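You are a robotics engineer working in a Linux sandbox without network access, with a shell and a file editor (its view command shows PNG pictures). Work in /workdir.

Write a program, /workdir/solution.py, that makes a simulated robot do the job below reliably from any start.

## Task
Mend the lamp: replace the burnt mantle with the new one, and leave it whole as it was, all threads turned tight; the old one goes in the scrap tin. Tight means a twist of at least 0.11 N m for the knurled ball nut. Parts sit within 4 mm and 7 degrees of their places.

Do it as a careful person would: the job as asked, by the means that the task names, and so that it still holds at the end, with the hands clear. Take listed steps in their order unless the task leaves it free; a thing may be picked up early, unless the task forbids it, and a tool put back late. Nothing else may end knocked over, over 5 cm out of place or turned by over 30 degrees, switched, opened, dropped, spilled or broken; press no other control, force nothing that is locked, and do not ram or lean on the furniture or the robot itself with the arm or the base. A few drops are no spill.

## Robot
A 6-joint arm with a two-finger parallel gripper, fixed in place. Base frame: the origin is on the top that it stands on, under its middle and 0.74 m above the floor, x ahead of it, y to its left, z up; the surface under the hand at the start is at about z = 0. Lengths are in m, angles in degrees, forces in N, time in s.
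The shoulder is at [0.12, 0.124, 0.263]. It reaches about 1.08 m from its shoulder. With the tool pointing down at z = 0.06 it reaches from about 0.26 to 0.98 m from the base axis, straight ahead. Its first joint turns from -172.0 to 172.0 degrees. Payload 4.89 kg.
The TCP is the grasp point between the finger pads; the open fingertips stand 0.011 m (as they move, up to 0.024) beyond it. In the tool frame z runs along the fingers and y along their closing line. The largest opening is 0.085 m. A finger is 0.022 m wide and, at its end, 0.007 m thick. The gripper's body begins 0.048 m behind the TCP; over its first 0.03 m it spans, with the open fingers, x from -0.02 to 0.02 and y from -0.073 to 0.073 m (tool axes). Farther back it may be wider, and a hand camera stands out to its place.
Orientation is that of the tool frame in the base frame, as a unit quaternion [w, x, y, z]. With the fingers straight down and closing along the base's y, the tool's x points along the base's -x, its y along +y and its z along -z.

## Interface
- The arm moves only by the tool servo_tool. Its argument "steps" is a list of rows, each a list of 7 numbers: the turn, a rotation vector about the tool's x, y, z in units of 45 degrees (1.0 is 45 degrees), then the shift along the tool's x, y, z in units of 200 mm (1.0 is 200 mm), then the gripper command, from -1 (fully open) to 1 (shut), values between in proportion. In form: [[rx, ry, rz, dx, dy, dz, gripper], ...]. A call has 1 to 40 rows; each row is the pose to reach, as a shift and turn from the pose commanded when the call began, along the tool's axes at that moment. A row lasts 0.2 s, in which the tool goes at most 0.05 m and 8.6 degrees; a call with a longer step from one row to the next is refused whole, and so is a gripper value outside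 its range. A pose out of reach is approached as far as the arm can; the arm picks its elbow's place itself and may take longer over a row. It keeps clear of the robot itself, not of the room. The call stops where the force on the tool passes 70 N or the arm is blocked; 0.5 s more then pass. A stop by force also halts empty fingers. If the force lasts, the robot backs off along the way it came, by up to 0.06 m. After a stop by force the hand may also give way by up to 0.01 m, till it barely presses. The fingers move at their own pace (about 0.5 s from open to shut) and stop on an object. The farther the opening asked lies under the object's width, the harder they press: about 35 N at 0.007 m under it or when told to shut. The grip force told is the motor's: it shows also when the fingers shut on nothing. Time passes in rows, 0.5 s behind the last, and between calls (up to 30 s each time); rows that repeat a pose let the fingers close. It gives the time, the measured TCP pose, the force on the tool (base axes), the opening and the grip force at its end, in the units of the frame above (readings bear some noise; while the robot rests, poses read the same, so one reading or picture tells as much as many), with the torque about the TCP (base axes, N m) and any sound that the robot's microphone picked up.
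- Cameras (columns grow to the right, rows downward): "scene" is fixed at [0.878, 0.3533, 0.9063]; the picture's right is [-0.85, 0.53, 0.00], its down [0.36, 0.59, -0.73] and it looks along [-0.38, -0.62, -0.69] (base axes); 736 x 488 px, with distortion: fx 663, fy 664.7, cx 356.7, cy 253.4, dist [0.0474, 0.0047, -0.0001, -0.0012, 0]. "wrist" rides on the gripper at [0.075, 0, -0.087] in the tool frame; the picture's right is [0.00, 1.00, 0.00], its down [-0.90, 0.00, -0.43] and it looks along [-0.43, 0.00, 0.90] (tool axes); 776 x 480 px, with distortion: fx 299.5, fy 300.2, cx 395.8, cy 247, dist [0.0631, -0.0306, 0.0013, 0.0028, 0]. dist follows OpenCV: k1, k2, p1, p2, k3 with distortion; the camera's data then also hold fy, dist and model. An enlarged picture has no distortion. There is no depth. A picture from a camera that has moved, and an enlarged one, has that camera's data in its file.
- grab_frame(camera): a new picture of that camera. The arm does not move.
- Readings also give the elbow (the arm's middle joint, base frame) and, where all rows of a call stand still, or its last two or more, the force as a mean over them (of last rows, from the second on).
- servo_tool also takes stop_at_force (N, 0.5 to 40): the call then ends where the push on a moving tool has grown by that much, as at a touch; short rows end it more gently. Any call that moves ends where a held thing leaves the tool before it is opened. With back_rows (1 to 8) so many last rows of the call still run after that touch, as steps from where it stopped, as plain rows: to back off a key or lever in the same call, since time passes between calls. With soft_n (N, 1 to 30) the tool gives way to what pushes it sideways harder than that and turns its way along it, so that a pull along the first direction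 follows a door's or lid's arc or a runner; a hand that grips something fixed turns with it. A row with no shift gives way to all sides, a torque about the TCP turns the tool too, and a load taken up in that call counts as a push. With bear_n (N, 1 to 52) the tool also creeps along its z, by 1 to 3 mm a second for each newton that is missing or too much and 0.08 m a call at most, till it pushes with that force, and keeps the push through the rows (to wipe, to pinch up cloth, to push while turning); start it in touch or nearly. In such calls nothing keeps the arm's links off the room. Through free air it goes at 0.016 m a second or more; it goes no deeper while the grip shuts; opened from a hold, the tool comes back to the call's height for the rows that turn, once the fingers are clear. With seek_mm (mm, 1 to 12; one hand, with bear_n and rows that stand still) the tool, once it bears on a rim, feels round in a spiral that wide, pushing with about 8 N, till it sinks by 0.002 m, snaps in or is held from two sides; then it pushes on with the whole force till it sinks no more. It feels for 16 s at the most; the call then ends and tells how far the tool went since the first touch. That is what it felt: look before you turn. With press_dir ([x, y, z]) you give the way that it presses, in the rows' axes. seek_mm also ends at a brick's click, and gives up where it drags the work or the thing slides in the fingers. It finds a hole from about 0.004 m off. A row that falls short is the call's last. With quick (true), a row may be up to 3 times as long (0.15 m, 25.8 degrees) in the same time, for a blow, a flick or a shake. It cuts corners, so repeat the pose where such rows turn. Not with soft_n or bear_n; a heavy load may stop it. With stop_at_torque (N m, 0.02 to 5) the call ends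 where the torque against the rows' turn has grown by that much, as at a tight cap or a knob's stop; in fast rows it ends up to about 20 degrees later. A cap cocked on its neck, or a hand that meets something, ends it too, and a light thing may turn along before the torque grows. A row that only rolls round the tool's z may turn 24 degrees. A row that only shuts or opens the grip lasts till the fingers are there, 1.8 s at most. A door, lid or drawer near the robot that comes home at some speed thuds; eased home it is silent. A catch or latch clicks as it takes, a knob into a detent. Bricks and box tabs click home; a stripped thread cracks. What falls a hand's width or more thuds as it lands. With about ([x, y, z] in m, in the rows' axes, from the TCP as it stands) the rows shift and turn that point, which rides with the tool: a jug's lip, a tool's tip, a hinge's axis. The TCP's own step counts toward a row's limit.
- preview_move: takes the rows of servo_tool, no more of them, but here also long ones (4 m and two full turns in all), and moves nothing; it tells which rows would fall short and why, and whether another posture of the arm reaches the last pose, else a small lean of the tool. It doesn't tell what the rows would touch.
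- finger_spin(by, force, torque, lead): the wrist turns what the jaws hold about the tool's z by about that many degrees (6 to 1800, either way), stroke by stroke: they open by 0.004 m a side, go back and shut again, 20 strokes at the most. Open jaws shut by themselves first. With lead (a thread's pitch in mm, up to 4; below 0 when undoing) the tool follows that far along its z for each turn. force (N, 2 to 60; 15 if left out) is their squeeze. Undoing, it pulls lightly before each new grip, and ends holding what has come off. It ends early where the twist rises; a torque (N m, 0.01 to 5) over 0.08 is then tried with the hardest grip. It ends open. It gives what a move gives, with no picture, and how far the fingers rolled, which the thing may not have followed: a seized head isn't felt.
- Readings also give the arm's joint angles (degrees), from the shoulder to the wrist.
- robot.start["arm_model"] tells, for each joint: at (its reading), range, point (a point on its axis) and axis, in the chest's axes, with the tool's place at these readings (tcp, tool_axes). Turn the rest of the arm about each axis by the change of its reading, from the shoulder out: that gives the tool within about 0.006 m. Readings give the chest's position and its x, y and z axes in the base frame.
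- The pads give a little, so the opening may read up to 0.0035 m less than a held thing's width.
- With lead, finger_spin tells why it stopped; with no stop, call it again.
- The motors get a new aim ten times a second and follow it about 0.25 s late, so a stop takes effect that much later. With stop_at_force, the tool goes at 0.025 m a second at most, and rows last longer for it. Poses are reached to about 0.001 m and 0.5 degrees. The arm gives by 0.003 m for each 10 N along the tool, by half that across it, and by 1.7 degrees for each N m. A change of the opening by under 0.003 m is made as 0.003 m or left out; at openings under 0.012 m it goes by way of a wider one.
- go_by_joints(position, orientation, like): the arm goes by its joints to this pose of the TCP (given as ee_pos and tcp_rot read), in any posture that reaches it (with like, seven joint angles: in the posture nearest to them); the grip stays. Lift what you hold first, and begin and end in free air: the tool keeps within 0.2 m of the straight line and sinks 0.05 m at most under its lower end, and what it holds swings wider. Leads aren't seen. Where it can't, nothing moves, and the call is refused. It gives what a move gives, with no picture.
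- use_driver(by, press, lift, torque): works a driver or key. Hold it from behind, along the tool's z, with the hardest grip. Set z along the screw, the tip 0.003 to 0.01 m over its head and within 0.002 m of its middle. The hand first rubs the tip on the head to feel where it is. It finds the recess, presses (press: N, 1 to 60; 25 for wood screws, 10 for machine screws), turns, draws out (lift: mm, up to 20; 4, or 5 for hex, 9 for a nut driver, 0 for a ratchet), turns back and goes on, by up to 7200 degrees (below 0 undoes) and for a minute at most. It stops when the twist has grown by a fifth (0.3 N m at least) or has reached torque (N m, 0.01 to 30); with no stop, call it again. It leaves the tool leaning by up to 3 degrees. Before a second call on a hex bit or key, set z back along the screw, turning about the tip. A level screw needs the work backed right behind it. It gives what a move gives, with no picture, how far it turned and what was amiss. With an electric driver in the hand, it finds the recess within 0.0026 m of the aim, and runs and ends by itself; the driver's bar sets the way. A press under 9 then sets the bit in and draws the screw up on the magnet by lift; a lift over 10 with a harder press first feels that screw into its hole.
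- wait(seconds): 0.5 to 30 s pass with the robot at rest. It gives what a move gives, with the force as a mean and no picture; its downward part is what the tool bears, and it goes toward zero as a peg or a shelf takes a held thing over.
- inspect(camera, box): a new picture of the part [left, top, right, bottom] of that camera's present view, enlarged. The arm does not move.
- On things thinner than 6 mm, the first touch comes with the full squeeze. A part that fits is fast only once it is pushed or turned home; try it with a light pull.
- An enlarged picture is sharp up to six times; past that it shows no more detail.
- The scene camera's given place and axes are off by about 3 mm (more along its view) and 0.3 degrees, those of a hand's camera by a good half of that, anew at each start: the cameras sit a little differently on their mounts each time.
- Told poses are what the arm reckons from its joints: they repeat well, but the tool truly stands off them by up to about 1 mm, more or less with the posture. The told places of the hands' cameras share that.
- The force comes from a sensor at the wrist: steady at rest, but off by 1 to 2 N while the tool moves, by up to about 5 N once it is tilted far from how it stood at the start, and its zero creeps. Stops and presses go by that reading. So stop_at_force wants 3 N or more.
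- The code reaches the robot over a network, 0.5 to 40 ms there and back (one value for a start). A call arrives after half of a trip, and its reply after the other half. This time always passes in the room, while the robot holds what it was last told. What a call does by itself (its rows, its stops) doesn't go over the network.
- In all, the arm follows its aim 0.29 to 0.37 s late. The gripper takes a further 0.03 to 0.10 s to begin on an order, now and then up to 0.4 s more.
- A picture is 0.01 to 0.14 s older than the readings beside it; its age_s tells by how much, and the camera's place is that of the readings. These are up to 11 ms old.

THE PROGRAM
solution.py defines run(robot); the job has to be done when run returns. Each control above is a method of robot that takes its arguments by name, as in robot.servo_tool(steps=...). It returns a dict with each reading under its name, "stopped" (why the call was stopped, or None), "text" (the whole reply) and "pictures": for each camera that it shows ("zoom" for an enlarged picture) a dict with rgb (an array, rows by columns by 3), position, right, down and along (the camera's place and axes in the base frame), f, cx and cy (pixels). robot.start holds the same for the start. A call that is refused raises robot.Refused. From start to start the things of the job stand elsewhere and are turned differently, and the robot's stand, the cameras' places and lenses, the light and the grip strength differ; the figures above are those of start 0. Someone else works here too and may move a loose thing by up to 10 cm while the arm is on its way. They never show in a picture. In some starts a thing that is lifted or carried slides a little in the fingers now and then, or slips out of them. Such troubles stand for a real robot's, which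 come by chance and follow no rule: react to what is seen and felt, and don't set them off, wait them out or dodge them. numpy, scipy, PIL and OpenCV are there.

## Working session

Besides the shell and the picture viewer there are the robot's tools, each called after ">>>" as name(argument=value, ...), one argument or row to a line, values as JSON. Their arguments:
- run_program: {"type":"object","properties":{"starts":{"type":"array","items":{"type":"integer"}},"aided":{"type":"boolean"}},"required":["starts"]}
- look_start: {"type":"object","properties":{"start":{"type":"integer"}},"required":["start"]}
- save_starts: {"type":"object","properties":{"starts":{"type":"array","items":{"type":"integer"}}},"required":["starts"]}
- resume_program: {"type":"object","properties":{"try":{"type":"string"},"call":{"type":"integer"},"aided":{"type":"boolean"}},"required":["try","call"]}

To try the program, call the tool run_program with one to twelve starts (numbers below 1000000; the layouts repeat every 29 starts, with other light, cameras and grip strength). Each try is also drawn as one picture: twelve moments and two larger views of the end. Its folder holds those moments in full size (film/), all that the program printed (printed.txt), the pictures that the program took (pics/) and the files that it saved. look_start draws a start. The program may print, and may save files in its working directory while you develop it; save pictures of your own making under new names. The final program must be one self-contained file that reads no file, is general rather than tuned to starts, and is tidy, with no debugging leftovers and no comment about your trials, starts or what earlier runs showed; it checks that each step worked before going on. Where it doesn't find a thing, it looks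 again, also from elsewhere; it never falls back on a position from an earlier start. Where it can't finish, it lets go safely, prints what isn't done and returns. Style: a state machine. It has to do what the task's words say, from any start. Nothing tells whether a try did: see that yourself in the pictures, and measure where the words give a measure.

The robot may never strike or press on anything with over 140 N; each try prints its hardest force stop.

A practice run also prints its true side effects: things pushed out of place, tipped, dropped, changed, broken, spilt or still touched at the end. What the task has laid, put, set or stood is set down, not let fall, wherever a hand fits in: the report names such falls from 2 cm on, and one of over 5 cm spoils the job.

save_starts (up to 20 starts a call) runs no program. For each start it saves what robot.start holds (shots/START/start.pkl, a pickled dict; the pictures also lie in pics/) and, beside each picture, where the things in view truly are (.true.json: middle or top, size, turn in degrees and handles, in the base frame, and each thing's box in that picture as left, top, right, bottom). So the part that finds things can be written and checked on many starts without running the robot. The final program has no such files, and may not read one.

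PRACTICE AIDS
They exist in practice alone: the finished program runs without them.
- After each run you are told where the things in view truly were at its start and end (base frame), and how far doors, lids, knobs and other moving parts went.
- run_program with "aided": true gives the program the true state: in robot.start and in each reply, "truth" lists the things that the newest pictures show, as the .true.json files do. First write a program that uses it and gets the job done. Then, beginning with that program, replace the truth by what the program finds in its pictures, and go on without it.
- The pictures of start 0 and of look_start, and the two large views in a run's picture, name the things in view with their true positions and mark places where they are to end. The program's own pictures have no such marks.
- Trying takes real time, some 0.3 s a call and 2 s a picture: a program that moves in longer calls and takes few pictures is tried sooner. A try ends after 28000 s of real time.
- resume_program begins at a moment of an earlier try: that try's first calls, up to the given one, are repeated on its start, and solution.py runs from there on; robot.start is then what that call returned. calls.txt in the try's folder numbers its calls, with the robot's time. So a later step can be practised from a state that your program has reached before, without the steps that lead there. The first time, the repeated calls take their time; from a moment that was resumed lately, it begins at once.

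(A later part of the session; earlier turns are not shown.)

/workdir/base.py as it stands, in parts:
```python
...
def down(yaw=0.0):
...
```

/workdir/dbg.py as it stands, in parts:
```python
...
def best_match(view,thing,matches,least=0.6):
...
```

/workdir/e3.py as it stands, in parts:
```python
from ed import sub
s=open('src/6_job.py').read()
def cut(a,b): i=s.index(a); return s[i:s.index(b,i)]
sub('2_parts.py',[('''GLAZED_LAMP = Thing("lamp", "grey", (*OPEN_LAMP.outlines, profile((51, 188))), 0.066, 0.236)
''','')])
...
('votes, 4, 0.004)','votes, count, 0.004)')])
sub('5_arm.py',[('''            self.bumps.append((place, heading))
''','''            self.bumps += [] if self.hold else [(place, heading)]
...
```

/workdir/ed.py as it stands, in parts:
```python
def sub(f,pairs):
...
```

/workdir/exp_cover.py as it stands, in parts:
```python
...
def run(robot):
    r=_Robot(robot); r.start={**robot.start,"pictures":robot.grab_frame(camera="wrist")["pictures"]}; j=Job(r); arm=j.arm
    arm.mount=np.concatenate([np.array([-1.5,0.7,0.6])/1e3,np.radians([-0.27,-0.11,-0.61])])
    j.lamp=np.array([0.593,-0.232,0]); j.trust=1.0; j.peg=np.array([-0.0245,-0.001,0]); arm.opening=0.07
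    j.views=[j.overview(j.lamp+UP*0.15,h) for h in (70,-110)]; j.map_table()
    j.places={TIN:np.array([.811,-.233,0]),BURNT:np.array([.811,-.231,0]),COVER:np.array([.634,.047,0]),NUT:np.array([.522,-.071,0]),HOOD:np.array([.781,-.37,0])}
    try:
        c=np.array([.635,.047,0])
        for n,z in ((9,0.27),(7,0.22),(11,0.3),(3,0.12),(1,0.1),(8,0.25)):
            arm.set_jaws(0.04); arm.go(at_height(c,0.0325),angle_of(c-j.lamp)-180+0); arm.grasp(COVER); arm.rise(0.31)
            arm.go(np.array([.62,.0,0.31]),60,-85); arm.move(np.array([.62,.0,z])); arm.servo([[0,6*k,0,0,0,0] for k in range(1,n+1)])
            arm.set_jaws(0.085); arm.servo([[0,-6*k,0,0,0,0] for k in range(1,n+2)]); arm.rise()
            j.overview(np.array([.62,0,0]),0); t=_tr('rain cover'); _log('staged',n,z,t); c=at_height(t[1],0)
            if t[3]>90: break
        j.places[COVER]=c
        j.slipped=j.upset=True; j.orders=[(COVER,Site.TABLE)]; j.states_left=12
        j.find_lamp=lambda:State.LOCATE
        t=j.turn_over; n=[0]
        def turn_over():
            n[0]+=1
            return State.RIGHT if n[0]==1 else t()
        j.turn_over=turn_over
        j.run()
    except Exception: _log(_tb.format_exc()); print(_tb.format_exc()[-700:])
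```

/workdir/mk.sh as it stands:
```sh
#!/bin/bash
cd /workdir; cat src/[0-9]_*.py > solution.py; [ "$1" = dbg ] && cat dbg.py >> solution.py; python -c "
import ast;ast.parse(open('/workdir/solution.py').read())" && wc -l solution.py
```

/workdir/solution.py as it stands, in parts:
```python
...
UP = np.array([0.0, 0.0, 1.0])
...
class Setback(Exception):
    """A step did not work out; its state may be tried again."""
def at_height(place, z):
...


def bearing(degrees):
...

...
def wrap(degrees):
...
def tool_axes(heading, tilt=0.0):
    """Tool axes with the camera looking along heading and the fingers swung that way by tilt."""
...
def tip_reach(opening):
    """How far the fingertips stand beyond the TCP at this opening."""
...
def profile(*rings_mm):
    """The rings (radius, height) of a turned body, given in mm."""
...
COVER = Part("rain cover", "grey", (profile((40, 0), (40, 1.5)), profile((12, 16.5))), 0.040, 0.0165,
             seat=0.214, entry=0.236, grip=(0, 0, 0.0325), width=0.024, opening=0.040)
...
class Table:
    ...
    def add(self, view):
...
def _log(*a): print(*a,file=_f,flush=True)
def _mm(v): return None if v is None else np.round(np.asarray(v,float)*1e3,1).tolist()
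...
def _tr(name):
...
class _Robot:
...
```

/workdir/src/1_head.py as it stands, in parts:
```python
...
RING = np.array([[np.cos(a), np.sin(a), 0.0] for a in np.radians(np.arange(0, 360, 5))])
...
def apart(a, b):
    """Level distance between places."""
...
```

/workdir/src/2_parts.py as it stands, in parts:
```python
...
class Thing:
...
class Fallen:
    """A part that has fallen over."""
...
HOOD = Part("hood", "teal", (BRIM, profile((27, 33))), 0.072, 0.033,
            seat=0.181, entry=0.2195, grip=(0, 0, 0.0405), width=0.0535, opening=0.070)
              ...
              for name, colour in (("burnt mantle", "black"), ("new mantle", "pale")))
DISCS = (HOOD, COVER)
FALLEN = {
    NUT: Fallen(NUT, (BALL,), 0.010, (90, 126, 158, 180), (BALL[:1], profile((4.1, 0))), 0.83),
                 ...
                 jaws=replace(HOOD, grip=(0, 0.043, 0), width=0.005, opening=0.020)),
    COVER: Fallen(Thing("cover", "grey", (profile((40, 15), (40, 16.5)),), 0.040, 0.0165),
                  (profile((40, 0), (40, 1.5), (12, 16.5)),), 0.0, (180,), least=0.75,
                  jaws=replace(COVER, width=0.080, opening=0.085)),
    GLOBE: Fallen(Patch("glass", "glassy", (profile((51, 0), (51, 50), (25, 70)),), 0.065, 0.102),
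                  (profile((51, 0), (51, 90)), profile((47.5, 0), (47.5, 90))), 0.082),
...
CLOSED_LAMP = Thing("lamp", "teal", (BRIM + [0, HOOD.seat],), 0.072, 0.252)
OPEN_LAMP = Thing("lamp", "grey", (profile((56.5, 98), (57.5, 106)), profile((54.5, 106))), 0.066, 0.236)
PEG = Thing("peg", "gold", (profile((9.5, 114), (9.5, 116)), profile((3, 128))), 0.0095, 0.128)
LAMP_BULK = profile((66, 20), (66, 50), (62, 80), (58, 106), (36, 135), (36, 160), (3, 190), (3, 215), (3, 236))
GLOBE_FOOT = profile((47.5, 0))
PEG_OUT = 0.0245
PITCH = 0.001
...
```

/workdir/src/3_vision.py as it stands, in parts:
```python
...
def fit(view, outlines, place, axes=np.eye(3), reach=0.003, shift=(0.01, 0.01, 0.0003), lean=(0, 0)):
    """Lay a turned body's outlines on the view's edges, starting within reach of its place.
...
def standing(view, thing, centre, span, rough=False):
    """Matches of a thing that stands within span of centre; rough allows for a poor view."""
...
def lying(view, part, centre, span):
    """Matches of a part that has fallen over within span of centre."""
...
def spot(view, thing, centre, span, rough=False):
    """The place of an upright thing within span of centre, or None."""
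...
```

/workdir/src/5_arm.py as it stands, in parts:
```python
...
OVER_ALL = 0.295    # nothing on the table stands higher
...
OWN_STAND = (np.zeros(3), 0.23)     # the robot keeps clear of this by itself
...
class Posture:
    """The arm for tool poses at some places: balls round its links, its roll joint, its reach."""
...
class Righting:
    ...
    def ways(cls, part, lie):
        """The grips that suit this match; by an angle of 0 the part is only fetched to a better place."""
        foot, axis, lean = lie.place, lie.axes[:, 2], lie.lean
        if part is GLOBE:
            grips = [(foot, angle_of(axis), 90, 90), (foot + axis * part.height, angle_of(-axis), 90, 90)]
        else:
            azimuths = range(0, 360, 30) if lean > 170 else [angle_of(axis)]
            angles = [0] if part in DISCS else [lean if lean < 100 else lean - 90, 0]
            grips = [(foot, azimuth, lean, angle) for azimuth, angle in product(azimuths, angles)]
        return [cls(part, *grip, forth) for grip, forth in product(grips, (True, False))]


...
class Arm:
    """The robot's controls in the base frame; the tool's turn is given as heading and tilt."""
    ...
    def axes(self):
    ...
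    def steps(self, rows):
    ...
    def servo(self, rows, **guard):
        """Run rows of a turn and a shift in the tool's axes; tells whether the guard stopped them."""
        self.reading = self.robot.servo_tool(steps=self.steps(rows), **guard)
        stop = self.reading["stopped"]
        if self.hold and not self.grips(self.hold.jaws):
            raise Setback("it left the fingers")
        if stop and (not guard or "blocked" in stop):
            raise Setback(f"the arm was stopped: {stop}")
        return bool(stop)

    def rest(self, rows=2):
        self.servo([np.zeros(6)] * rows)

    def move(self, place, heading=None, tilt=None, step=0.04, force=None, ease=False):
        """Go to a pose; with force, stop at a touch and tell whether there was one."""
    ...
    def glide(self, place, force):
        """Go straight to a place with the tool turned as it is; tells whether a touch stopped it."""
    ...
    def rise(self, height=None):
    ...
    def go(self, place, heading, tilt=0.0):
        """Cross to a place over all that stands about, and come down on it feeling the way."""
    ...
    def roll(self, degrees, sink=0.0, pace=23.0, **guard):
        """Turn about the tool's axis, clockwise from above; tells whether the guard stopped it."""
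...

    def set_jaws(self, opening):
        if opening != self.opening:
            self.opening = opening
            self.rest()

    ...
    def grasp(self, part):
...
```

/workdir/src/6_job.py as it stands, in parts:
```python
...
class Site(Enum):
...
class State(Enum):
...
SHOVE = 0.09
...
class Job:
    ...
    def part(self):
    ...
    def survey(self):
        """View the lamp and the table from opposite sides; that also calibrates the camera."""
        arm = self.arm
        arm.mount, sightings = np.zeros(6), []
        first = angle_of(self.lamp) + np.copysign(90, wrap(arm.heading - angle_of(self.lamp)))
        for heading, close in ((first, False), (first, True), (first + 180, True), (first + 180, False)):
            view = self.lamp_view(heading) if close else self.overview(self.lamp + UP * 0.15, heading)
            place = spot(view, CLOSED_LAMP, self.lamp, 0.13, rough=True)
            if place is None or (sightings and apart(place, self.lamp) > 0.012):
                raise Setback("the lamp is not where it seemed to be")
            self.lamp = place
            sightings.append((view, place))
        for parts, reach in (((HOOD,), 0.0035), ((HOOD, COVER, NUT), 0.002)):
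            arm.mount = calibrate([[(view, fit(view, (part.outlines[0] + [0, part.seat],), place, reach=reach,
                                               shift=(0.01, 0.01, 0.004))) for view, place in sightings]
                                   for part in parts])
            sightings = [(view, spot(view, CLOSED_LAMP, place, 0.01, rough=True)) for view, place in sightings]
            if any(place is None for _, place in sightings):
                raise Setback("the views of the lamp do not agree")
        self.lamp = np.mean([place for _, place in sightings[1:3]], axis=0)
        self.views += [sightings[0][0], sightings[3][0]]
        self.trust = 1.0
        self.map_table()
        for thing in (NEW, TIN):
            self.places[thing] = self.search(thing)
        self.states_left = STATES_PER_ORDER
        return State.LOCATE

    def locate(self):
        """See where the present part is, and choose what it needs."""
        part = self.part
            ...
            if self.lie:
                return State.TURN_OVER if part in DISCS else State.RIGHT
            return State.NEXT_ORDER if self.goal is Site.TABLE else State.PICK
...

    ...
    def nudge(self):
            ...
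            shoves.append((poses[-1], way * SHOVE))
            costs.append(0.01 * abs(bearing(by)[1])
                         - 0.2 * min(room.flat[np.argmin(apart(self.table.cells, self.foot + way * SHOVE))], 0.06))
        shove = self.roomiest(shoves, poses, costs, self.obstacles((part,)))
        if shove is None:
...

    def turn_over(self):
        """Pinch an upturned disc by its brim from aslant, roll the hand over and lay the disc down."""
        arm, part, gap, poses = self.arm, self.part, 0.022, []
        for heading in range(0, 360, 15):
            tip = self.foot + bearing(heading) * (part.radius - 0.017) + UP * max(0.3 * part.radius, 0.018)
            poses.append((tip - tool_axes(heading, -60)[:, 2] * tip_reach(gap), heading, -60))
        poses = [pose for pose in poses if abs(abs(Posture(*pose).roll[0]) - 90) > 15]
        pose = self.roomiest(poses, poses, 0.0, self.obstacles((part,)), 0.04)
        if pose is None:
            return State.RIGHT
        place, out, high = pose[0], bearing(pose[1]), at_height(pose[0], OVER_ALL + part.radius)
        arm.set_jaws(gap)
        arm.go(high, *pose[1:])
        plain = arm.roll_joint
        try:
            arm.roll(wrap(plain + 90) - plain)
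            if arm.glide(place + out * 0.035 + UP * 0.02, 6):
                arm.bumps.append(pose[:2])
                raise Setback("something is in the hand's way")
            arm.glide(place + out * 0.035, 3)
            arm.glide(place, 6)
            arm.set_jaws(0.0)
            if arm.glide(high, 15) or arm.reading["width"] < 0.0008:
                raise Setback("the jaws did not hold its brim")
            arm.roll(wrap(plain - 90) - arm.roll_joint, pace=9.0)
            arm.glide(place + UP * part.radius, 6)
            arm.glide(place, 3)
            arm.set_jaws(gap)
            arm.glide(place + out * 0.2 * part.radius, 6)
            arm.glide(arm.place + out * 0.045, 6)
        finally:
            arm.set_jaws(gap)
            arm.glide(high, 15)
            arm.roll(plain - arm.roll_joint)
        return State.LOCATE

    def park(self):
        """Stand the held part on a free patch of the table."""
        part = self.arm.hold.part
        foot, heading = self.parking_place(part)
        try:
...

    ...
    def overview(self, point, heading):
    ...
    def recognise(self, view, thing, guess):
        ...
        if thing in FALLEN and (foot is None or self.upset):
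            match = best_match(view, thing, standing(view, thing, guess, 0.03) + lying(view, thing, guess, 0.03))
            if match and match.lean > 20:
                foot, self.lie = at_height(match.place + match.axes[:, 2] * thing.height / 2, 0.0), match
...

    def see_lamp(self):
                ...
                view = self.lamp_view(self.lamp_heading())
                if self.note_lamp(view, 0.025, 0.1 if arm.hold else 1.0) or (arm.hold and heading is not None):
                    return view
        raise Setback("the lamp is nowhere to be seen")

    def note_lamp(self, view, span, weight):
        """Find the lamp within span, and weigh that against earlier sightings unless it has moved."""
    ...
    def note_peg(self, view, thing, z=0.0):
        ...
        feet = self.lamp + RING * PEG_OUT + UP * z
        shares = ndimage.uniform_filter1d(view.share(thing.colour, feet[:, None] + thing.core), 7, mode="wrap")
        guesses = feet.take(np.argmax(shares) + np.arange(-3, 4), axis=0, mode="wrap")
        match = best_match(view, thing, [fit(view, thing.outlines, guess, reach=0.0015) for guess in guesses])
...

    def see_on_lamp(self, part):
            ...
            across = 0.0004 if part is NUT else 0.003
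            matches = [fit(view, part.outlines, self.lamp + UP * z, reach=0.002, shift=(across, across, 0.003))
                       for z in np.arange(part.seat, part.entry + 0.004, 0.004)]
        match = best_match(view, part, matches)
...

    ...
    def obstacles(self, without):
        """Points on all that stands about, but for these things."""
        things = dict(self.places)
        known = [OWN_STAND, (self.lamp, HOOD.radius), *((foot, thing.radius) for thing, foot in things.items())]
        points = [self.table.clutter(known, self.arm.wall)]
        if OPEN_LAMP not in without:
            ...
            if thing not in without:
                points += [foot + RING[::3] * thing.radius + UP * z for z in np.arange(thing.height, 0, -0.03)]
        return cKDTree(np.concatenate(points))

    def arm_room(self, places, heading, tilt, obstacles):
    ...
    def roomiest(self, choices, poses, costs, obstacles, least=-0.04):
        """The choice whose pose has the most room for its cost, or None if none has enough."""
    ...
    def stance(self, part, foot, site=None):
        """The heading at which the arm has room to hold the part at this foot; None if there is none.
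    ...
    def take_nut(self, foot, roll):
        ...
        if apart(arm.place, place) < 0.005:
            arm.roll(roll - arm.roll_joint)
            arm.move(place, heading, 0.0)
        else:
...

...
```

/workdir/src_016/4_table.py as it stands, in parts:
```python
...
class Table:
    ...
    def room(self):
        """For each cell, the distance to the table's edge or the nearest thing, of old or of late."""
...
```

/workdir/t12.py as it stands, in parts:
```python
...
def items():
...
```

View /workdir/runs/025_start16/film.png

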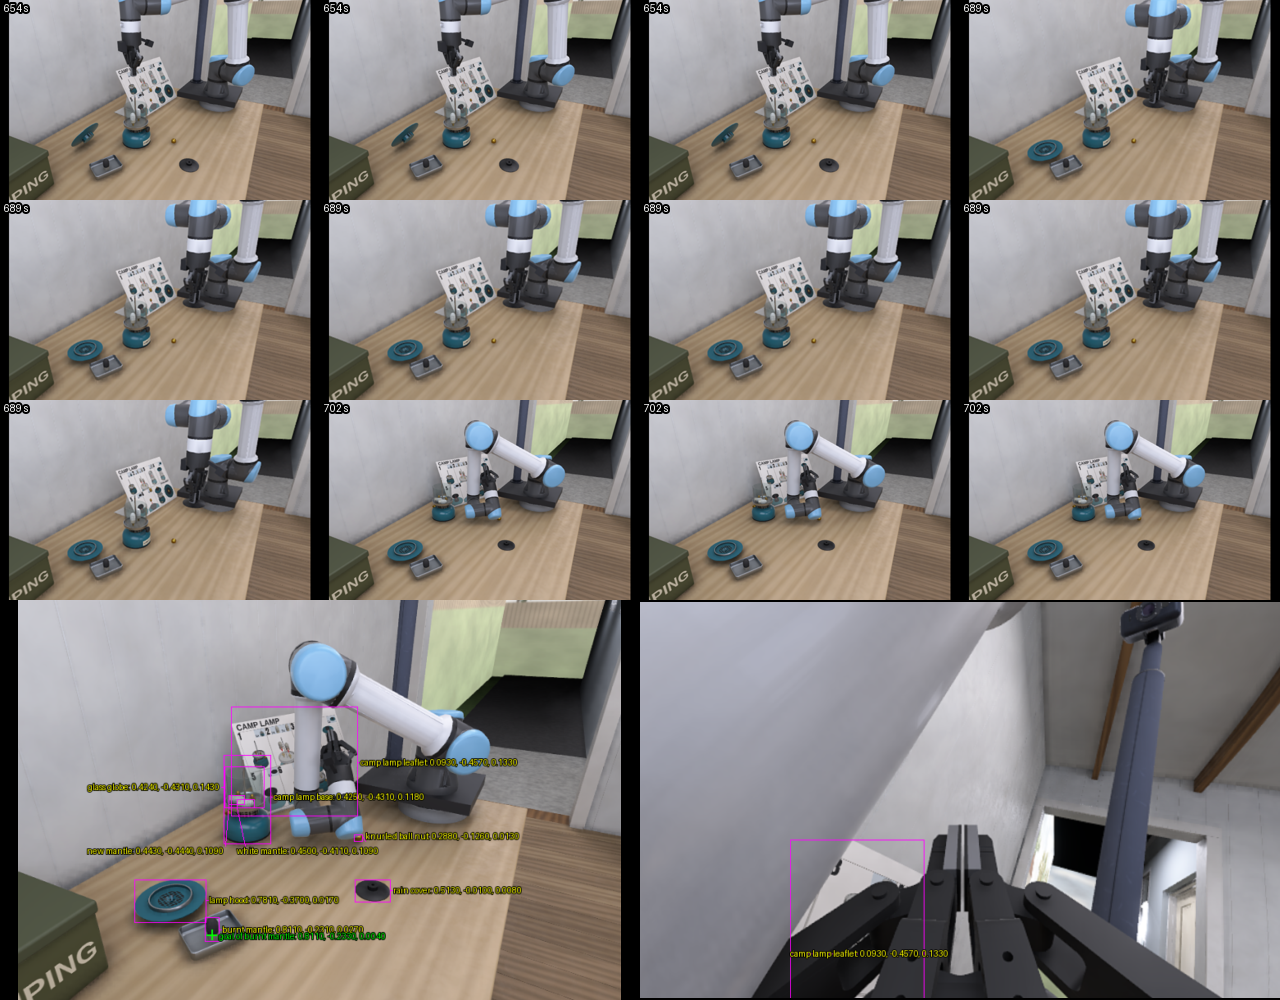

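```bash
cd /workdir && tail -5 runs/025_start16/calls.txt | cut -c1-700; grep -h "out of reach" runs/01[2-7]_*/log.txt | sed 's/.*out of reach/out of reach/' | cut -c1-150 | sed 's/[0-9.]\+/N/g' | sort | uniq -c; grep -A1 -H "out of reach" runs/01[3-7]_*/log.txt | cut -c1-190 | head -30
```

```text
359 694.9 s servo_tool
360 696.0 s servo_tool
361 697.2 s servo_tool
362 698.9 s servo_tool
363 700.9 s servo_tool
      3 out of reach, approached as far as the arm can: row N (row N: joint N at its end (N is at the shoulder); short by N m and N degrees)
     12 out of reach, approached as far as the arm can: row N (row N: the arm would meet the robot's body; short by N m and N degrees)
runs/016_start50/log.txt:   #114 t 253.0 n 11  [223.3, 393.2, 386.1] j6 -128.9 F [0.7, 2.0, -2.1] Tz -0.08 w 0.0059 31.8 out of reach, approached as far as the arm can: row 9 (row 9: the arm
runs/016_start50/log.txt-!!  Setback('the arm fell short of its aim')
--
runs/017_start23/log.txt:   #142 t 291.1 n 18 {'stop_at_force': 6} [423.9, -377.5, 78.6] j6 2.4 F [-5.4, -2.1, 3.1] Tz 0.66 w 0.02 0.0 out of reach, approached as far as the arm can: row 16 
runs/017_start23/log.txt-!!  Setback('the arm fell short of its aim')
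--
runs/017_start23/log.txt:   #157 t 320.6 n 18 {'stop_at_force': 6} [424.4, -376.9, 78.5] j6 2.4 F [-6.2, -1.1, 2.9] Tz 0.7 w 0.02 0.2 out of reach, approached as far as the arm can: row 16 (
runs/017_start23/log.txt-!!  Setback('the arm fell short of its aim')
--
runs/017_start23/log.txt:   #172 t 349.5 n 18 {'stop_at_force': 6} [424.4, -376.4, 78.3] j6 2.3 F [-5.0, -1.9, 3.0] Tz 0.6 w 0.02 0.0 out of reach, approached as far as the arm can: row 16 (
runs/017_start23/log.txt-!!  Setback('the arm fell short of its aim')
--
runs/017_start23/log.txt:   #187 t 378.8 n 18 {'stop_at_force': 6} [424.2, -376.8, 78.8] j6 2.6 F [-4.6, -2.4, 3.0] Tz 0.59 w 0.02 0.0 out of reach, approached as far as the arm can: row 16 
runs/017_start23/log.txt-!!  Setback('the arm fell short of its aim')
--
runs/017_start23/log.txt:   #202 t 408.0 n 18 {'stop_at_force': 6} [424.8, -376.5, 77.5] j6 2.7 F [-4.9, -2.1, 3.5] Tz 0.61 w 0.02 0.1 out of reach, approached as far as the arm can: row 16 
runs/017_start23/log.txt-!!  Setback('the arm fell short of its aim')
--
runs/017_start23/log.txt:   #217 t 438.1 n 18 {'stop_at_force': 6} [424.5, -377.1, 78.0] j6 2.4 F [-4.5, -1.9, 3.3] Tz 0.56 w 0.02 0.1 out of reach, approached as far as the arm can: row 16 
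runs/017_start23/log.txt-!!  Setback('the arm fell short of its aim')
--
runs/017_start23/log.txt:   #232 t 467.3 n 18 {'stop_at_force': 6} [424.0, -377.8, 79.2] j6 2.1 F [-4.8, -2.4, 3.5] Tz 0.61 w 0.02 0.0 out of reach, approached as far as the arm can: row 16 
runs/017_start23/log.txt-!!  Setback('the arm fell short of its aim')
--
runs/017_start23/log.txt:   #247 t 495.7 n 18 {'stop_at_force': 6} [424.4, -376.9, 77.8] j6 2.4 F [-5.2, -1.9, 3.6] Tz 0.62 w 0.02 0.0 out of reach, approached as far as the arm can: row 16 
runs/017_start23/log.txt-!!  Setback('the arm fell short of its aim')
--
runs/017_start31/log.txt:   #295 t 624.1 n 13  [71.9, -265.5, 326.5] j6 135.9 F [1.0, 0.6, 0.7] Tz 0.0 w 0.036 0.0 out of reach, approached as far as the arm can: row 10 (row 10: the arm wou
runs/017_start31/log.txt-!!  Setback('the arm fell short of its aim')
--
```

```bash
cd /workdir && grep -h "recognise\|  match" runs/023_start16/log.txt runs/024_start16/log.txt | cut -c1-220; grep -h "on table rain cover" runs/0*/log.txt | grep -v ", 0, \[" | head
```

```text
  match rain cover [(0.8, 1.0), (0.28, 1.0), (0.26, 1.0), (0.21, 1.0)]
  match rain cover [(0.8, 1.0), (0.28, 1.0), (0.26, 1.0), (0.21, 1.0)]
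 recognise rain cover guess [653.0, -84.0, 0.0] -> [653.5, -81.9, 0.0] None ('T', [0.652, -0.083, 0.008], -168.0, 0, [0.0, 0.017])
  match rain cover [(0.91, 1.0), (0.27, 1.0), (0.25, 1.0), (0.25, 0.5)]
  match rain cover [(0.91, 1.0), (0.27, 1.0), (0.25, 1.0), (0.25, 0.5)]
 recognise rain cover guess [653.5, -81.9, 0.0] -> [653.0, -82.7, 0.0] None ('T', [0.652, -0.083, 0.008], -168.0, 0, [0.0, 0.017])
  match rain cover [(0.96, 1.0), (0.31, 1.0), (0.28, 1.0), (0.27, 1.0)]
  match rain cover [(0.96, 1.0), (0.31, 1.0), (0.28, 1.0), (0.27, 1.0)]
 recognise rain cover guess [644.0, -137.0, 0.0] -> [643.2, -137.8, 0.0] None ('T', [0.641, -0.139, 0.008], -175.0, 0, [0.0, 0.017])
  match rain cover [(0.97, 1.0), (0.33, 1.0), (0.32, 1.0), (0.2, 1.0)]
  match rain cover [(0.97, 1.0), (0.33, 1.0), (0.32, 1.0), (0.2, 1.0)]
 recognise rain cover guess [643.2, -137.8, 0.0] -> [642.8, -139.1, 0.0] None ('T', [0.641, -0.139, 0.008], -175.0, 0, [0.0, 0.017])
```

```bash
cd /workdir && python - <<'E'
from ed import sub
sub('5_arm.py',[
("""    def set_jaws(self, opening):
""","""    def roll_to(self, angle, pace=23.0):
        \"\"\"Bring the roll joint to this angle.\"\"\"
        self.roll(wrap(angle) - self.roll_joint, pace=pace)
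        if abs(wrap(angle) - self.roll_joint) > 5:
            raise Setback("the wrist fell short of its turn")

    def set_jaws(self, opening):
""")])
sub('6_job.py',[
("""            arm.roll(wrap(plain + 90) - plain)
""","""            arm.roll_to(plain - 90)     # tries the turn while the hand is empty
            arm.roll_to(plain + 90)
"""),
("""            arm.roll(wrap(plain - 90) - arm.roll_joint, pace=9.0)
""","""            arm.roll_to(plain - 90, pace=9.0)
"""),
("""            arm.roll(plain - arm.roll_joint)
""","""            arm.roll_to(plain)
"""),
("""            arm.roll(roll - arm.roll_joint)
""","""            arm.roll_to(roll)
"""),
])
s=open('exp_cover.py').read()
a=s.index("        c=np.array"); b=s.index("        j.places[COVER]=c")
s=s[:a]+"""        c=np.array([.635,.047,0]); j.orders=[(COVER,Site.TABLE)]
        for n,z in ((2,0.13),(3,0.16),(1,0.1),(4,0.2),(2,0.18),(3,0.2),(1,0.15)):
            j.places[COVER]=c; h=j.stance(COVER,c)
            if h is None: break
            arm.set_jaws(0.04); arm.go(at_height(c,0.0325),h); arm.grasp(COVER); arm.rise(0.31)
            arm.go(np.array([.68,-.02,0.31]),60,-85); arm.move(np.array([.68,-.02,z]),force=10); arm.servo([[0,6*k,0,0,0,0] for k in range(1,n+1)])
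            arm.set_jaws(0.085); arm.servo([[0,-6*k,0,0,0,0] for k in range(1,n+2)]); arm.rise()
            j.overview(np.array([.66,-.05,0]),0); t=_tr('rain cover'); _log('staged',n,z,t); c=at_height(t[1],0)
            if t[3]>90 or c[2]<-0.01: break
"""+s[b:]
open('exp_cover.py','w').write(s)
E
./mk.sh dbg && cat exp_cover.py >> solution.py
```

```text
1687 solution.py
```

>>> resume_program(
  try="017_start16",
  call=343,
  aided=true,
)

```text
start 16: the program ran to its end; ended at 845 s after 72 calls; force stops 1, the hardest at 669 N; side effects: pressed on sk maple with the arm or base; picture: runs/026_start16/film.png
truly, at the start (base frame, m): camp lamp base middle [0.593, -0.232, 0.118], turned -177.0 degrees; white mantle middle [0.617, -0.231, 0.139], turned -177.0 degrees; new mantle middle [0.749, -0.092, 0.023], turned -46.0 degrees; glass globe middle [0.593, -0.232, 0.143], turned -177.0 degrees; lamp hood middle [0.593, -0.232, 0.198], turned -177.0 degrees; rain cover middle [0.593, -0.232, 0.222], turned -177.0 degrees; knurled ball nut middle [0.593, -0.232, 0.242], turned -177.0 degrees; burnt mantle middle [0.569, -0.233, 0.139], turned -177.0 degrees; mantle scrap top [0.811, -0.233, 0.004], turned 152.0 degrees; camp lamp leaflet middle [0.216, -0.39, 0.133], turned 173.0 degrees
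truly, at the end (base frame, m): camp lamp base middle [0.458, -0.463, 0.118], turned -175.0 degrees; white mantle middle [0.473, -0.496, 0.109], turned -47.0 degrees; new mantle middle [0.45, -0.439, 0.109], turned -96.0 degrees; glass globe middle [0.468, -0.493, 0.153], turned -135.0 degrees; lamp hood middle [0.711, -0.437, 0.019], turned -14.0 degrees; rain cover middle [0.942, -0.118, 0.008], turned -161.0 degrees; knurled ball nut middle [0.522, -0.071, 0.011], turned -116.0 degrees; burnt mantle middle [0.771, -0.355, 0.015], turned -121.0 degrees; mantle scrap top [0.767, -0.384, 0.004], turned 149.0 degrees; scrap tin middle [0.767, -0.384, 0.011], turned 149.0 degrees
Traceback (most recent call last):
  File "solution.py", line 1703, in run
    arm.set_jaws(0.085); arm.servo([[0,-6*k,0,0,0,0] for k in range(1,n+2)]); arm.rise()
    ~~~~~~~~~~~~^^^^^^^
  File "solution.py", line 858, in set_jaws
    self.rest()
    ~~~~~~~~~^^
  File "solution.py", line 805, in rest
    self.servo([np.zeros(6)] * rows)
    ~~~~~~~~~~^^^^^^^^^^^^^^^^^^^^^^
  File "solution.py", line 801, in servo
    raise Setback(f"the arm was stopped: {stop}")
<run_path>.Setback: the arm was stopped: stopped in row 2: the force on the tool passed its limit at 669 N (the readings are from after the stop); the commanded pose is now the measured one
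```

```bash
cd /workdir && cut -c1-300 runs/026_start16/log.txt | grep -v "match" | grep -B7 -A1 "staged\|669" | grep -v "preview\|stance" | tail -42; ls runs/026_start16 runs/026_start16/pics | head -30
```

```text
   #23 t 713.8 n 14  [633.3, -51.1, 460.1] j6 -18.7 F [-0.5, 0.3, 0.1] Tz 0.0 w 0.0852 0.0
   #24 t 714.8 n 2  [633.9, -49.4, 459.9] j6 -18.4 F [-0.4, 0.2, -0.2] Tz 0.01 w 0.0852 0.0
  #25 grab_frame {'camera': 'wrist'} wall 50
staged 2 0.13 ('T', [0.595, -0.124, 0.008], -20.0, 0, [0.0, 0.017])
--
   #36 t 749.9 n 3  [680.6, -19.5, 160.9] j6 17.8 F [-0.7, -0.9, 2.3] Tz 0.07 w 0.0228 29.4
   #37 t 751.4 n 2  [680.6, -19.4, 160.8] j6 17.9 F [-0.7, -1.0, 2.5] Tz 0.06 w 0.0852 0.0 heard: thud
   #38 t 752.8 n 4  [681.0, -19.1, 160.7] j6 -15.6 F [-0.4, 0.0, 2.7] Tz 0.09 w 0.0852 0.1
   #39 t 754.7 n 6  [680.2, -19.5, 310.2] j6 -16.6 F [-1.4, 0.2, 2.1] Tz 0.2 w 0.0852 0.1
   #40 t 758.1 n 14  [634.1, -49.7, 460.5] j6 -17.8 F [-0.7, -0.1, -0.6] Tz 0.01 w 0.0852 0.0
   #41 t 759.2 n 2  [633.9, -49.8, 459.2] j6 -18.4 F [-0.3, -0.1, 0.0] Tz 0.02 w 0.0852 0.0
  #42 grab_frame {'camera': 'wrist'} wall 90
staged 3 0.16 ('T', [0.613, -0.123, 0.008], 89.0, 0, [0.0, 0.017])
--
   #53 t 797.0 n 1  [680.0, -20.7, 101.4] j6 0.9 F [-1.0, -0.6, 2.2] Tz 0.13 w 0.0236 28.8
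   #54 t 798.4 n 2  [680.2, -20.7, 101.0] j6 1.0 F [-1.0, -0.4, 2.4] Tz 0.15 w 0.0852 0.1
   #55 t 799.6 n 2  [680.8, -20.1, 101.3] j6 -15.9 F [-0.5, -0.3, 2.5] Tz 0.07 w 0.0852 0.1
   #56 t 801.8 n 8  [679.3, -21.1, 309.8] j6 -16.3 F [-0.7, 0.2, 2.5] Tz 0.13 w 0.0852 0.1
   #57 t 805.3 n 14  [633.5, -49.4, 459.7] j6 -18.4 F [-0.4, 0.0, -0.2] Tz 0.0 w 0.0852 0.0
   #58 t 806.4 n 2  [633.8, -50.1, 459.8] j6 -18.2 F [-0.7, -0.1, -0.3] Tz 0.0 w 0.0852 0.1
  #59 grab_frame {'camera': 'wrist'} wall 125
staged 1 0.1 ('T', [0.606, -0.112, 0.008], -167.0, 0, [0.0, 0.017])
--
   #64 t 823.9 n 2  [605.2, -111.7, 31.9] j6 49.5 F [-0.2, 0.1, -0.2] Tz 0.02 w 0.0404 0.1
   #65 t 825.1 n 2  [605.1, -111.7, 32.1] j6 49.5 F [-0.2, 0.1, 0.2] Tz 0.02 w 0.024 28.8
   #66 t 828.0 n 11  [605.4, -112.3, 310.2] j6 49.4 F [-0.4, 0.1, -0.8] Tz 0.01 w 0.024 28.7
   #67 t 832.9 n 21  [680.7, -20.5, 310.4] j6 -7.6 F [-0.9, -0.6, 1.4] Tz 0.12 w 0.024 28.8
   #68 t 833.9 n 2  [679.3, -20.1, 310.2] j6 -7.4 F [-0.5, -0.5, 1.9] Tz 0.07 w 0.024 28.5
   #69 t 839.2 n 4 {'stop_at_force': 10} [681.0, -19.9, 199.8] j6 -7.7 F [-0.9, 0.0, 2.6] Tz 0.16 w 0.024 28.8
   #70 t 840.6 n 4  [680.9, -19.6, 200.1] j6 21.7 F [-0.6, -1.1, 2.2] Tz 0.04 w 0.0236 29.1 out of reach, approached as far as the arm can: row 4 (row 4: the arm would meet the robot's body; short by 0.0 m and 4.0 degrees)
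   #71 t 842.4 n 2  [667.2, -210.9, 130.0] j6 32.6 F [-222.1, -74.9, -431.7] Tz -3.59 w 0.076 0.0 the wrist leant on something, up to 435 N heard: thud stopped in row 2: the force on the tool passed its limit at 669 N (the readings are from after the stop); the commanded pose is now the measured one
Traceback (most recent call last):
--
    self.rest()
    ~~~~~~~~~^^
  File "solution.py", line 805, in rest
    self.servo([np.zeros(6)] * rows)
    ~~~~~~~~~~^^^^^^^^^^^^^^^^^^^^^^
  File "solution.py", line 801, in servo
    raise Setback(f"the arm was stopped: {stop}")
<run_path>.Setback: the arm was stopped: stopped in row 2: the force on the tool passed its limit at 669 N (the readings are from after the stop); the commanded pose is now the measured one

runs/026_start16:
calls.txt
film
film.png
log.txt
pics
poses.pkl
printed.txt
solution.py

runs/026_start16/pics:
393_wrist.json
393_wrist.png
396_wrist.json
396_wrist.png
400_wrist.json
400_wrist.png
419_wrist.json
419_wrist.png
437_wrist.json
437_wrist.png
455_wrist.json
455_wrist.png
```

```bash
cd /workdir && python - <<'E'
from ed import sub
sub('2_parts.py',[
("""    COVER: Fallen(Thing("cover", "grey", (profile((40, 15), (40, 16.5)),), 0.040, 0.0165),
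                  (profile((40, 0), (40, 1.5), (12, 16.5)),), 0.0, (180,), least=0.75,
                  jaws=replace(COVER, width=0.080, opening=0.085)),
""",""),
("""DISCS = (HOOD, COVER)
""",""),
])
sub('5_arm.py',[
("[0] if part in DISCS else","[0] if part is HOOD else"),
("""        self.reading = self.robot.servo_tool(steps=self.steps(rows), **guard)
        stop = self.reading["stopped"]
""","""        axes = self.axes
        self.reading = self.robot.servo_tool(steps=self.steps(rows), **guard)
        stop = self.reading["stopped"]
        if "robot's body" in self.reading["text"]:
            self.back_off(rows[-1][:3], axes @ rows[-1][3:])
            raise Setback("the arm would meet the robot's body")
"""),
("""    def rest(self, rows=2):
""","""    def back_off(self, spin, shift):
        \"\"\"Undo the last stretch of a move, so that the arm never rests at the limit that ended it.\"\"\"
        share = 1 / max(np.linalg.norm(spin) / 16, np.linalg.norm(shift) / 0.05, 1)
        row = -share * np.append(spin, self.axes.T @ shift)
        self.reading = self.robot.servo_tool(steps=self.steps([row / 3, row * 2 / 3, row]))

    def rest(self, rows=2):
"""),
])
s=open('src/6_job.py').read()
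a=s.index("    def turn_over(self):"); b=s.index("    def park(self):")
s=s[:a]+'''    def turn_over(self):
        """Pinch the upturned hood by its brim from aslant, roll the hand over and lay the hood down."""
        arm, gap, tilt = self.arm, 0.022, -60
        poses = [(self.foot + bearing(heading) * (HOOD.radius - 0.017) + UP * 0.022
                  - tool_axes(heading, tilt)[:, 2] * tip_reach(gap), heading, tilt)
                 for heading in range(0, 360, 15)]
        poses = [pose for pose in poses if abs(abs(Posture(*pose).roll[0]) - 90) > 15]
        pose = self.roomiest(poses, poses, 0.0, self.obstacles((HOOD,)), 0.04)
        if pose is None:
            return State.RIGHT
        brim, heading, _ = pose
        out, high = bearing(heading), at_height(brim, OVER_ALL + HOOD.radius)
        arm.set_jaws(gap)
        arm.go(high, heading, tilt)
        plain = arm.roll_joint
        try:
            arm.roll_to(plain - 90)     # tries the turn while the hand is empty
            arm.roll_to(plain + 90)
            if arm.glide(brim + out * 0.035 + UP * 0.02, force=6):
                raise Setback("something is in the hand's way")
            arm.glide(brim + out * 0.035, force=3)
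            arm.glide(brim, force=6)
            arm.set_jaws(0.0)
            if arm.glide(high, force=15) or arm.reading["width"] < 0.0008:
                raise Setback("the jaws did not hold its brim")
            arm.roll_to(plain - 90, pace=9.0)
            arm.glide(brim + UP * HOOD.radius, force=6)
            arm.glide(brim, force=3)
            arm.set_jaws(gap)
            arm.glide(brim + out * 0.015, force=6)
            arm.glide(arm.place + out * 0.045, force=6)
        except Setback:
            arm.bumps.append((brim, heading))
            raise
        finally:
            arm.set_jaws(gap)
            arm.glide(high, force=15)
            arm.roll_to(plain)
        return State.LOCATE

'''+s[b:]
s=s.replace("State.TURN_OVER if part in DISCS else","State.TURN_OVER if part is HOOD else")
open('src/6_job.py','w').write(s)
E
cat > exp_limit.py <<'E'

# ---- practice only: run into the self-collision limit high up, then open the jaws
def run(robot):
    r=_Robot(robot); arm=Arm(r); arm.opening=0.07
    try:
        arm.set_jaws(0.023); arm.go(np.array([.62,.1,0.55]),60,-85)
        for k in range(2):
            try: arm.servo([[0,6*k,0,0,0,0] for k in range(1,12)])
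            except Setback as e: print(e)
            p=arm.place; arm.set_jaws(0.085); print('moved',_mm(arm.place-p)); arm.set_jaws(0.023)
    except Exception: _log(_tb.format_exc()); print(_tb.format_exc()[-700:])
E
./mk.sh dbg && cat exp_limit.py >> solution.py
```

```text
1696 solution.py
```

>>> resume_program(
  try="017_start16",
  call=343,
  aided=true,
)

```text
start 16: the program ran to its end; ended at 662 s after 3 calls; force stops 0; side effects: none; picture: runs/027_start16/film.png
truly, at the start (base frame, m): camp lamp base middle [0.593, -0.232, 0.118], turned -177.0 degrees; white mantle middle [0.617, -0.231, 0.139], turned -177.0 degrees; new mantle middle [0.749, -0.092, 0.023], turned -46.0 degrees; glass globe middle [0.593, -0.232, 0.143], turned -177.0 degrees; lamp hood middle [0.593, -0.232, 0.198], turned -177.0 degrees; rain cover middle [0.593, -0.232, 0.222], turned -177.0 degrees; knurled ball nut middle [0.593, -0.232, 0.242], turned -177.0 degrees; burnt mantle middle [0.569, -0.233, 0.139], turned -177.0 degrees; mantle scrap top [0.811, -0.233, 0.004], turned 152.0 degrees; camp lamp leaflet middle [0.216, -0.39, 0.133], turned 173.0 degrees
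truly, at the end (base frame, m): camp lamp base middle [0.593, -0.232, 0.118], turned -177.0 degrees; white mantle middle [0.617, -0.231, 0.139], turned -177.0 degrees; new mantle middle [0.57, -0.234, 0.139], turned 125.0 degrees; glass globe middle [0.593, -0.231, 0.143], turned -97.0 degrees; lamp hood middle [0.781, -0.37, 0.017], turned -109.0 degrees; rain cover middle [0.634, 0.047, 0.008], turned -176.0 degrees; knurled ball nut middle [0.522, -0.071, 0.011], turned -116.0 degrees; burnt mantle middle [0.811, -0.231, 0.027], turned -73.0 degrees; mantle scrap top [0.811, -0.233, 0.004], turned 152.0 degrees
0.023); arm.go(np.array([.62,.1,0.55]),60,-85)
                         ~~~~~~^^^^^^^^^^^^^^^^^^^^^^^^^^^^^^^^
  File "solution.py", line 843, in go
    self.move(at_height(place, level), heading, tilt, ease=level > self.travel_height - 0.005)
    ~~~~~~~~~^^^^^^^^^^^^^^^^^^^^^^^^^^^^^^^^^^^^^^^^^^^^^^^^^^^^^^^^^^^^^^^^^^^^^^^^^^^^^^^^^
  File "solution.py", line 820, in move
    if self.servo(rows + rows[-1:], **({"stop_at_force": force} if force else {})):
       ~~~~~~~~~~^^^^^^^^^^^^^^^^^^^^^^^^^^^^^^^^^^^^^^^^^^^^^^^^^^^^^^^^^^^^^^^^^
  File "solution.py", line 797, in servo
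    raise Setback("the arm would meet the robot's body")
<run_path>.Setback: the arm would meet the robot's body
```

```bash
cd /workdir && cut -c1-300 runs/027_start16/log.txt | head -4; cat > exp_limit.py <<'E'

# ---- practice only: run into the self-collision limit high up, then open the jaws
def run(robot):
    r=_Robot(robot); arm=Arm(r); arm.opening=0.07
    for z in (0.55,0.45):
        try:
            arm.set_jaws(0.023); arm.go(np.array([.62,.1,z]),60,-85)
            arm.servo([[0,6*k,0,0,0,0] for k in range(1,12)])
        except Setback as e: print(e)
        p=arm.place; arm.set_jaws(0.085); print('moved',_mm(arm.place-p))
        arm.servo([[0,-6*k,0,0,0,0] for k in range(1,8)])
E
./mk.sh dbg && cat exp_limit.py >> solution.py
```

```text
   #1 t 656.5 n 2  [595.3, -233.8, 346.6] j6 -10.1 F [0.0, 0.4, -0.1] Tz 0.01 w 0.0236 0.1
   #2 t 660.4 n 17  [599.1, 86.6, 544.7] j6 -7.3 F [-1.0, 0.0, 2.7] Tz 0.16 w 0.0236 0.2 out of reach, approached as far as the arm can: row 16 (row 16: the arm would meet the robot's body; short by 0.025 m and 3.0 degrees)
   #3 t 661.7 n 3  [595.4, 43.2, 518.2] j6 -7.1 F [-0.4, 1.1, 2.5] Tz 0.17 w 0.0236 0.0
Traceback (most recent call last):
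1696 solution.py
```

>>> resume_program(
  try="017_start16",
  call=343,
  aided=true,
)

```text
start 16: the program crashed; ended at 667 s after 7 calls; force stops 0; side effects: none; picture: runs/028_start16/film.png
truly, at the start (base frame, m): camp lamp base middle [0.593, -0.232, 0.118], turned -177.0 degrees; white mantle middle [0.617, -0.231, 0.139], turned -177.0 degrees; new mantle middle [0.749, -0.092, 0.023], turned -46.0 degrees; glass globe middle [0.593, -0.232, 0.143], turned -177.0 degrees; lamp hood middle [0.593, -0.232, 0.198], turned -177.0 degrees; rain cover middle [0.593, -0.232, 0.222], turned -177.0 degrees; knurled ball nut middle [0.593, -0.232, 0.242], turned -177.0 degrees; burnt mantle middle [0.569, -0.233, 0.139], turned -177.0 degrees; mantle scrap top [0.811, -0.233, 0.004], turned 152.0 degrees; camp lamp leaflet middle [0.216, -0.39, 0.133], turned 173.0 degrees
truly, at the end (base frame, m): camp lamp base middle [0.593, -0.232, 0.118], turned -177.0 degrees; white mantle middle [0.617, -0.231, 0.139], turned -177.0 degrees; new mantle middle [0.57, -0.234, 0.139], turned 125.0 degrees; glass globe middle [0.593, -0.231, 0.143], turned -97.0 degrees; lamp hood middle [0.781, -0.37, 0.017], turned -109.0 degrees; rain cover middle [0.634, 0.047, 0.008], turned -176.0 degrees; knurled ball nut middle [0.522, -0.071, 0.011], turned -116.0 degrees; burnt mantle middle [0.811, -0.231, 0.027], turned -73.0 degrees; mantle scrap top [0.811, -0.233, 0.004], turned 152.0 degrees
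the arm would meet the robot's body
moved [0.0, 0.1, 0.1]
Traceback (most recent call last):
  File "solution.py", line 1703, in run
    arm.set_jaws(0.023); arm.go(np.array([.62,.1,z]),60,-85)
                         ~~~~~~^^^^^^^^^^^^^^^^^^^^^^^^^^^^^
  File "solution.py", line 843, in go
    self.move(at_height(place, level), heading, tilt, ease=level > self.travel_height - 0.005)
    ~~~~~~~~~^^^^^^^^^^^^^^^^^^^^^^^^^^^^^^^^^^^^^^^^^^^^^^^^^^^^^^^^^^^^^^^^^^^^^^^^^^^^^^^^^
  File "solution.py", line 820, in move
    if self.servo(rows + rows[-1:], **({"stop_at_force": force} if force else {})):
       ~~~~~~~~~~^^^^^^^^^^^^^^^^^^^^^^^^^^^^^^^^^^^^^^^^^^^^^^^^^^^^^^^^^^^^^^^^^
  File "solution.py", line 793, in servo
    self.reading = self.robot.servo_tool(steps=self.steps(rows), **guard)
                   ~~~~~~~~~~~~~~~~~~~~~^^^^^^^^^^^^^^^^^^^^^^^^^^^^^^^^^
  File "solution.py", line 1649, in call
    _N[0]+=1; o=getattr(s.r,n)(**kw); t=o.get('truth')
                ~~~~~~~~~~~~~~^^^^^^
Refused: row 1 steps farther than a row can; nothing moved
```

```bash
cd /workdir && rm -rf src_028 && cp -r src src_028 && ./mk.sh && awk 'length>110{print FILENAME":"FNR": "length}' src/*.py; python -m pyflakes solution.py 2>&1 | head; python - <<'E'
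import ast,re,collections
s=open('/workdir/solution.py').read()
t=ast.parse(s)
names=set()
for n in ast.walk(t):
    if isinstance(n,(ast.FunctionDef,ast.ClassDef)): names.add(n.name)
    elif isinstance(n,ast.Name) and isinstance(n.ctx,ast.Store): names.add(n.id)
    elif isinstance(n,ast.Attribute) and isinstance(n.ctx,ast.Store): names.add(n.attr)
    elif isinstance(n,ast.alias): names.add(n.asname or n.name)
    elif isinstance(n,ast.arg): names.add(n.arg)
print([n for n in names if len(re.findall(r'\b'+n+r'\b',s))<2])
E
```

```text
1633 solution.py
src/2_parts.py:88: 112
src/6_job.py:125: 111
src/6_job.py:227: 115
src/6_job.py:470: 113
src/6_job.py:481: 111
src/6_job.py:501: 111
src/6_job.py:517: 111
src/6_job.py:527: 112
src/6_job.py:534: 111
python3.13: No module named pyflakes
['find_lamp', 'unscrew', 'locate', 'screw', 'turn_over', 'withdraw', 'next_order', 'give_up', 'discard', 'nudge', 'survey', 'recover', 'park']
```

```bash
cd /workdir && python - <<'E'
from ed import sub
sub('2_parts.py',[
("""PEG = Thing("peg", "gold", (profile((9.5, 114), (9.5, 116)), profile((3, 128))), 0.0095, 0.128)
LAMP_BULK = profile((66, 20), (66, 50), (62, 80), (58, 106), (36, 135), (36, 160), (3, 190), (3, 215), (3, 236))
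""","""PEG = Thing("peg", "gold", (profile((9.5, 114), (9.5, 116)), profile((3, 128))), 0.0095, 0.128)
LAMP_BULK = profile((66, 20), (66, 50), (62, 80), (58, 106), (36, 135), (36, 160),
                    (3, 190), (3, 215), (3, 236))
""")])
sub('6_job.py',[
("""            sightings = [(view, spot(view, CLOSED_LAMP, place, 0.01, rough=True)) for view, place in sightings]
""","""            sightings = [(view, spot(view, CLOSED_LAMP, place, 0.01, rough=True))
                         for view, place in sightings]
"""),
("""            costs.append(0.01 * abs(bearing(by)[1])
                         - 0.2 * min(room.flat[np.argmin(apart(self.table.cells, self.foot + way * SHOVE))], 0.06))
""","""            end = np.argmin(apart(self.table.cells, self.foot + way * SHOVE))
            costs.append(0.01 * abs(bearing(by)[1]) - 0.2 * min(room.flat[end], 0.06))
"""),
("""            match = best_match(view, thing, standing(view, thing, guess, 0.03) + lying(view, thing, guess, 0.03))
""","""            matches = standing(view, thing, guess, 0.03) + lying(view, thing, guess, 0.03)
            match = best_match(view, thing, matches)
"""),
("""                if self.note_lamp(view, 0.025, 0.1 if arm.hold else 1.0) or (arm.hold and heading is not None):
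""","""                seen = self.note_lamp(view, 0.025, 0.1 if arm.hold else 1.0)
                if seen or (arm.hold and heading is not None):
"""),
("""        shares = ndimage.uniform_filter1d(view.share(thing.colour, feet[:, None] + thing.core), 7, mode="wrap")
""","""        shares = view.share(thing.colour, feet[:, None] + thing.core)
        shares = ndimage.uniform_filter1d(shares, 7, mode="wrap")
"""),
("""            matches = [fit(view, part.outlines, self.lamp + UP * z, reach=0.002, shift=(across, across, 0.003))
""","""            shift = (across, across, 0.003)
            matches = [fit(view, part.outlines, self.lamp + UP * z, reach=0.002, shift=shift)
"""),
("""        known = [OWN_STAND, (self.lamp, HOOD.radius), *((foot, thing.radius) for thing, foot in things.items())]
""","""        known = [OWN_STAND, (self.lamp, HOOD.radius)]
        known += [(foot, thing.radius) for thing, foot in things.items()]
"""),
("""                points += [foot + RING[::3] * thing.radius + UP * z for z in np.arange(thing.height, 0, -0.03)]
""","""                points += [foot + RING[::3] * thing.radius + UP * z
                           for z in np.arange(thing.height, 0, -0.03)]
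"""),
])
E
./mk.sh dbg; awk 'length>110{print FILENAME":"FNR": "length}' src/*.py
```

```text
1704 solution.py
```

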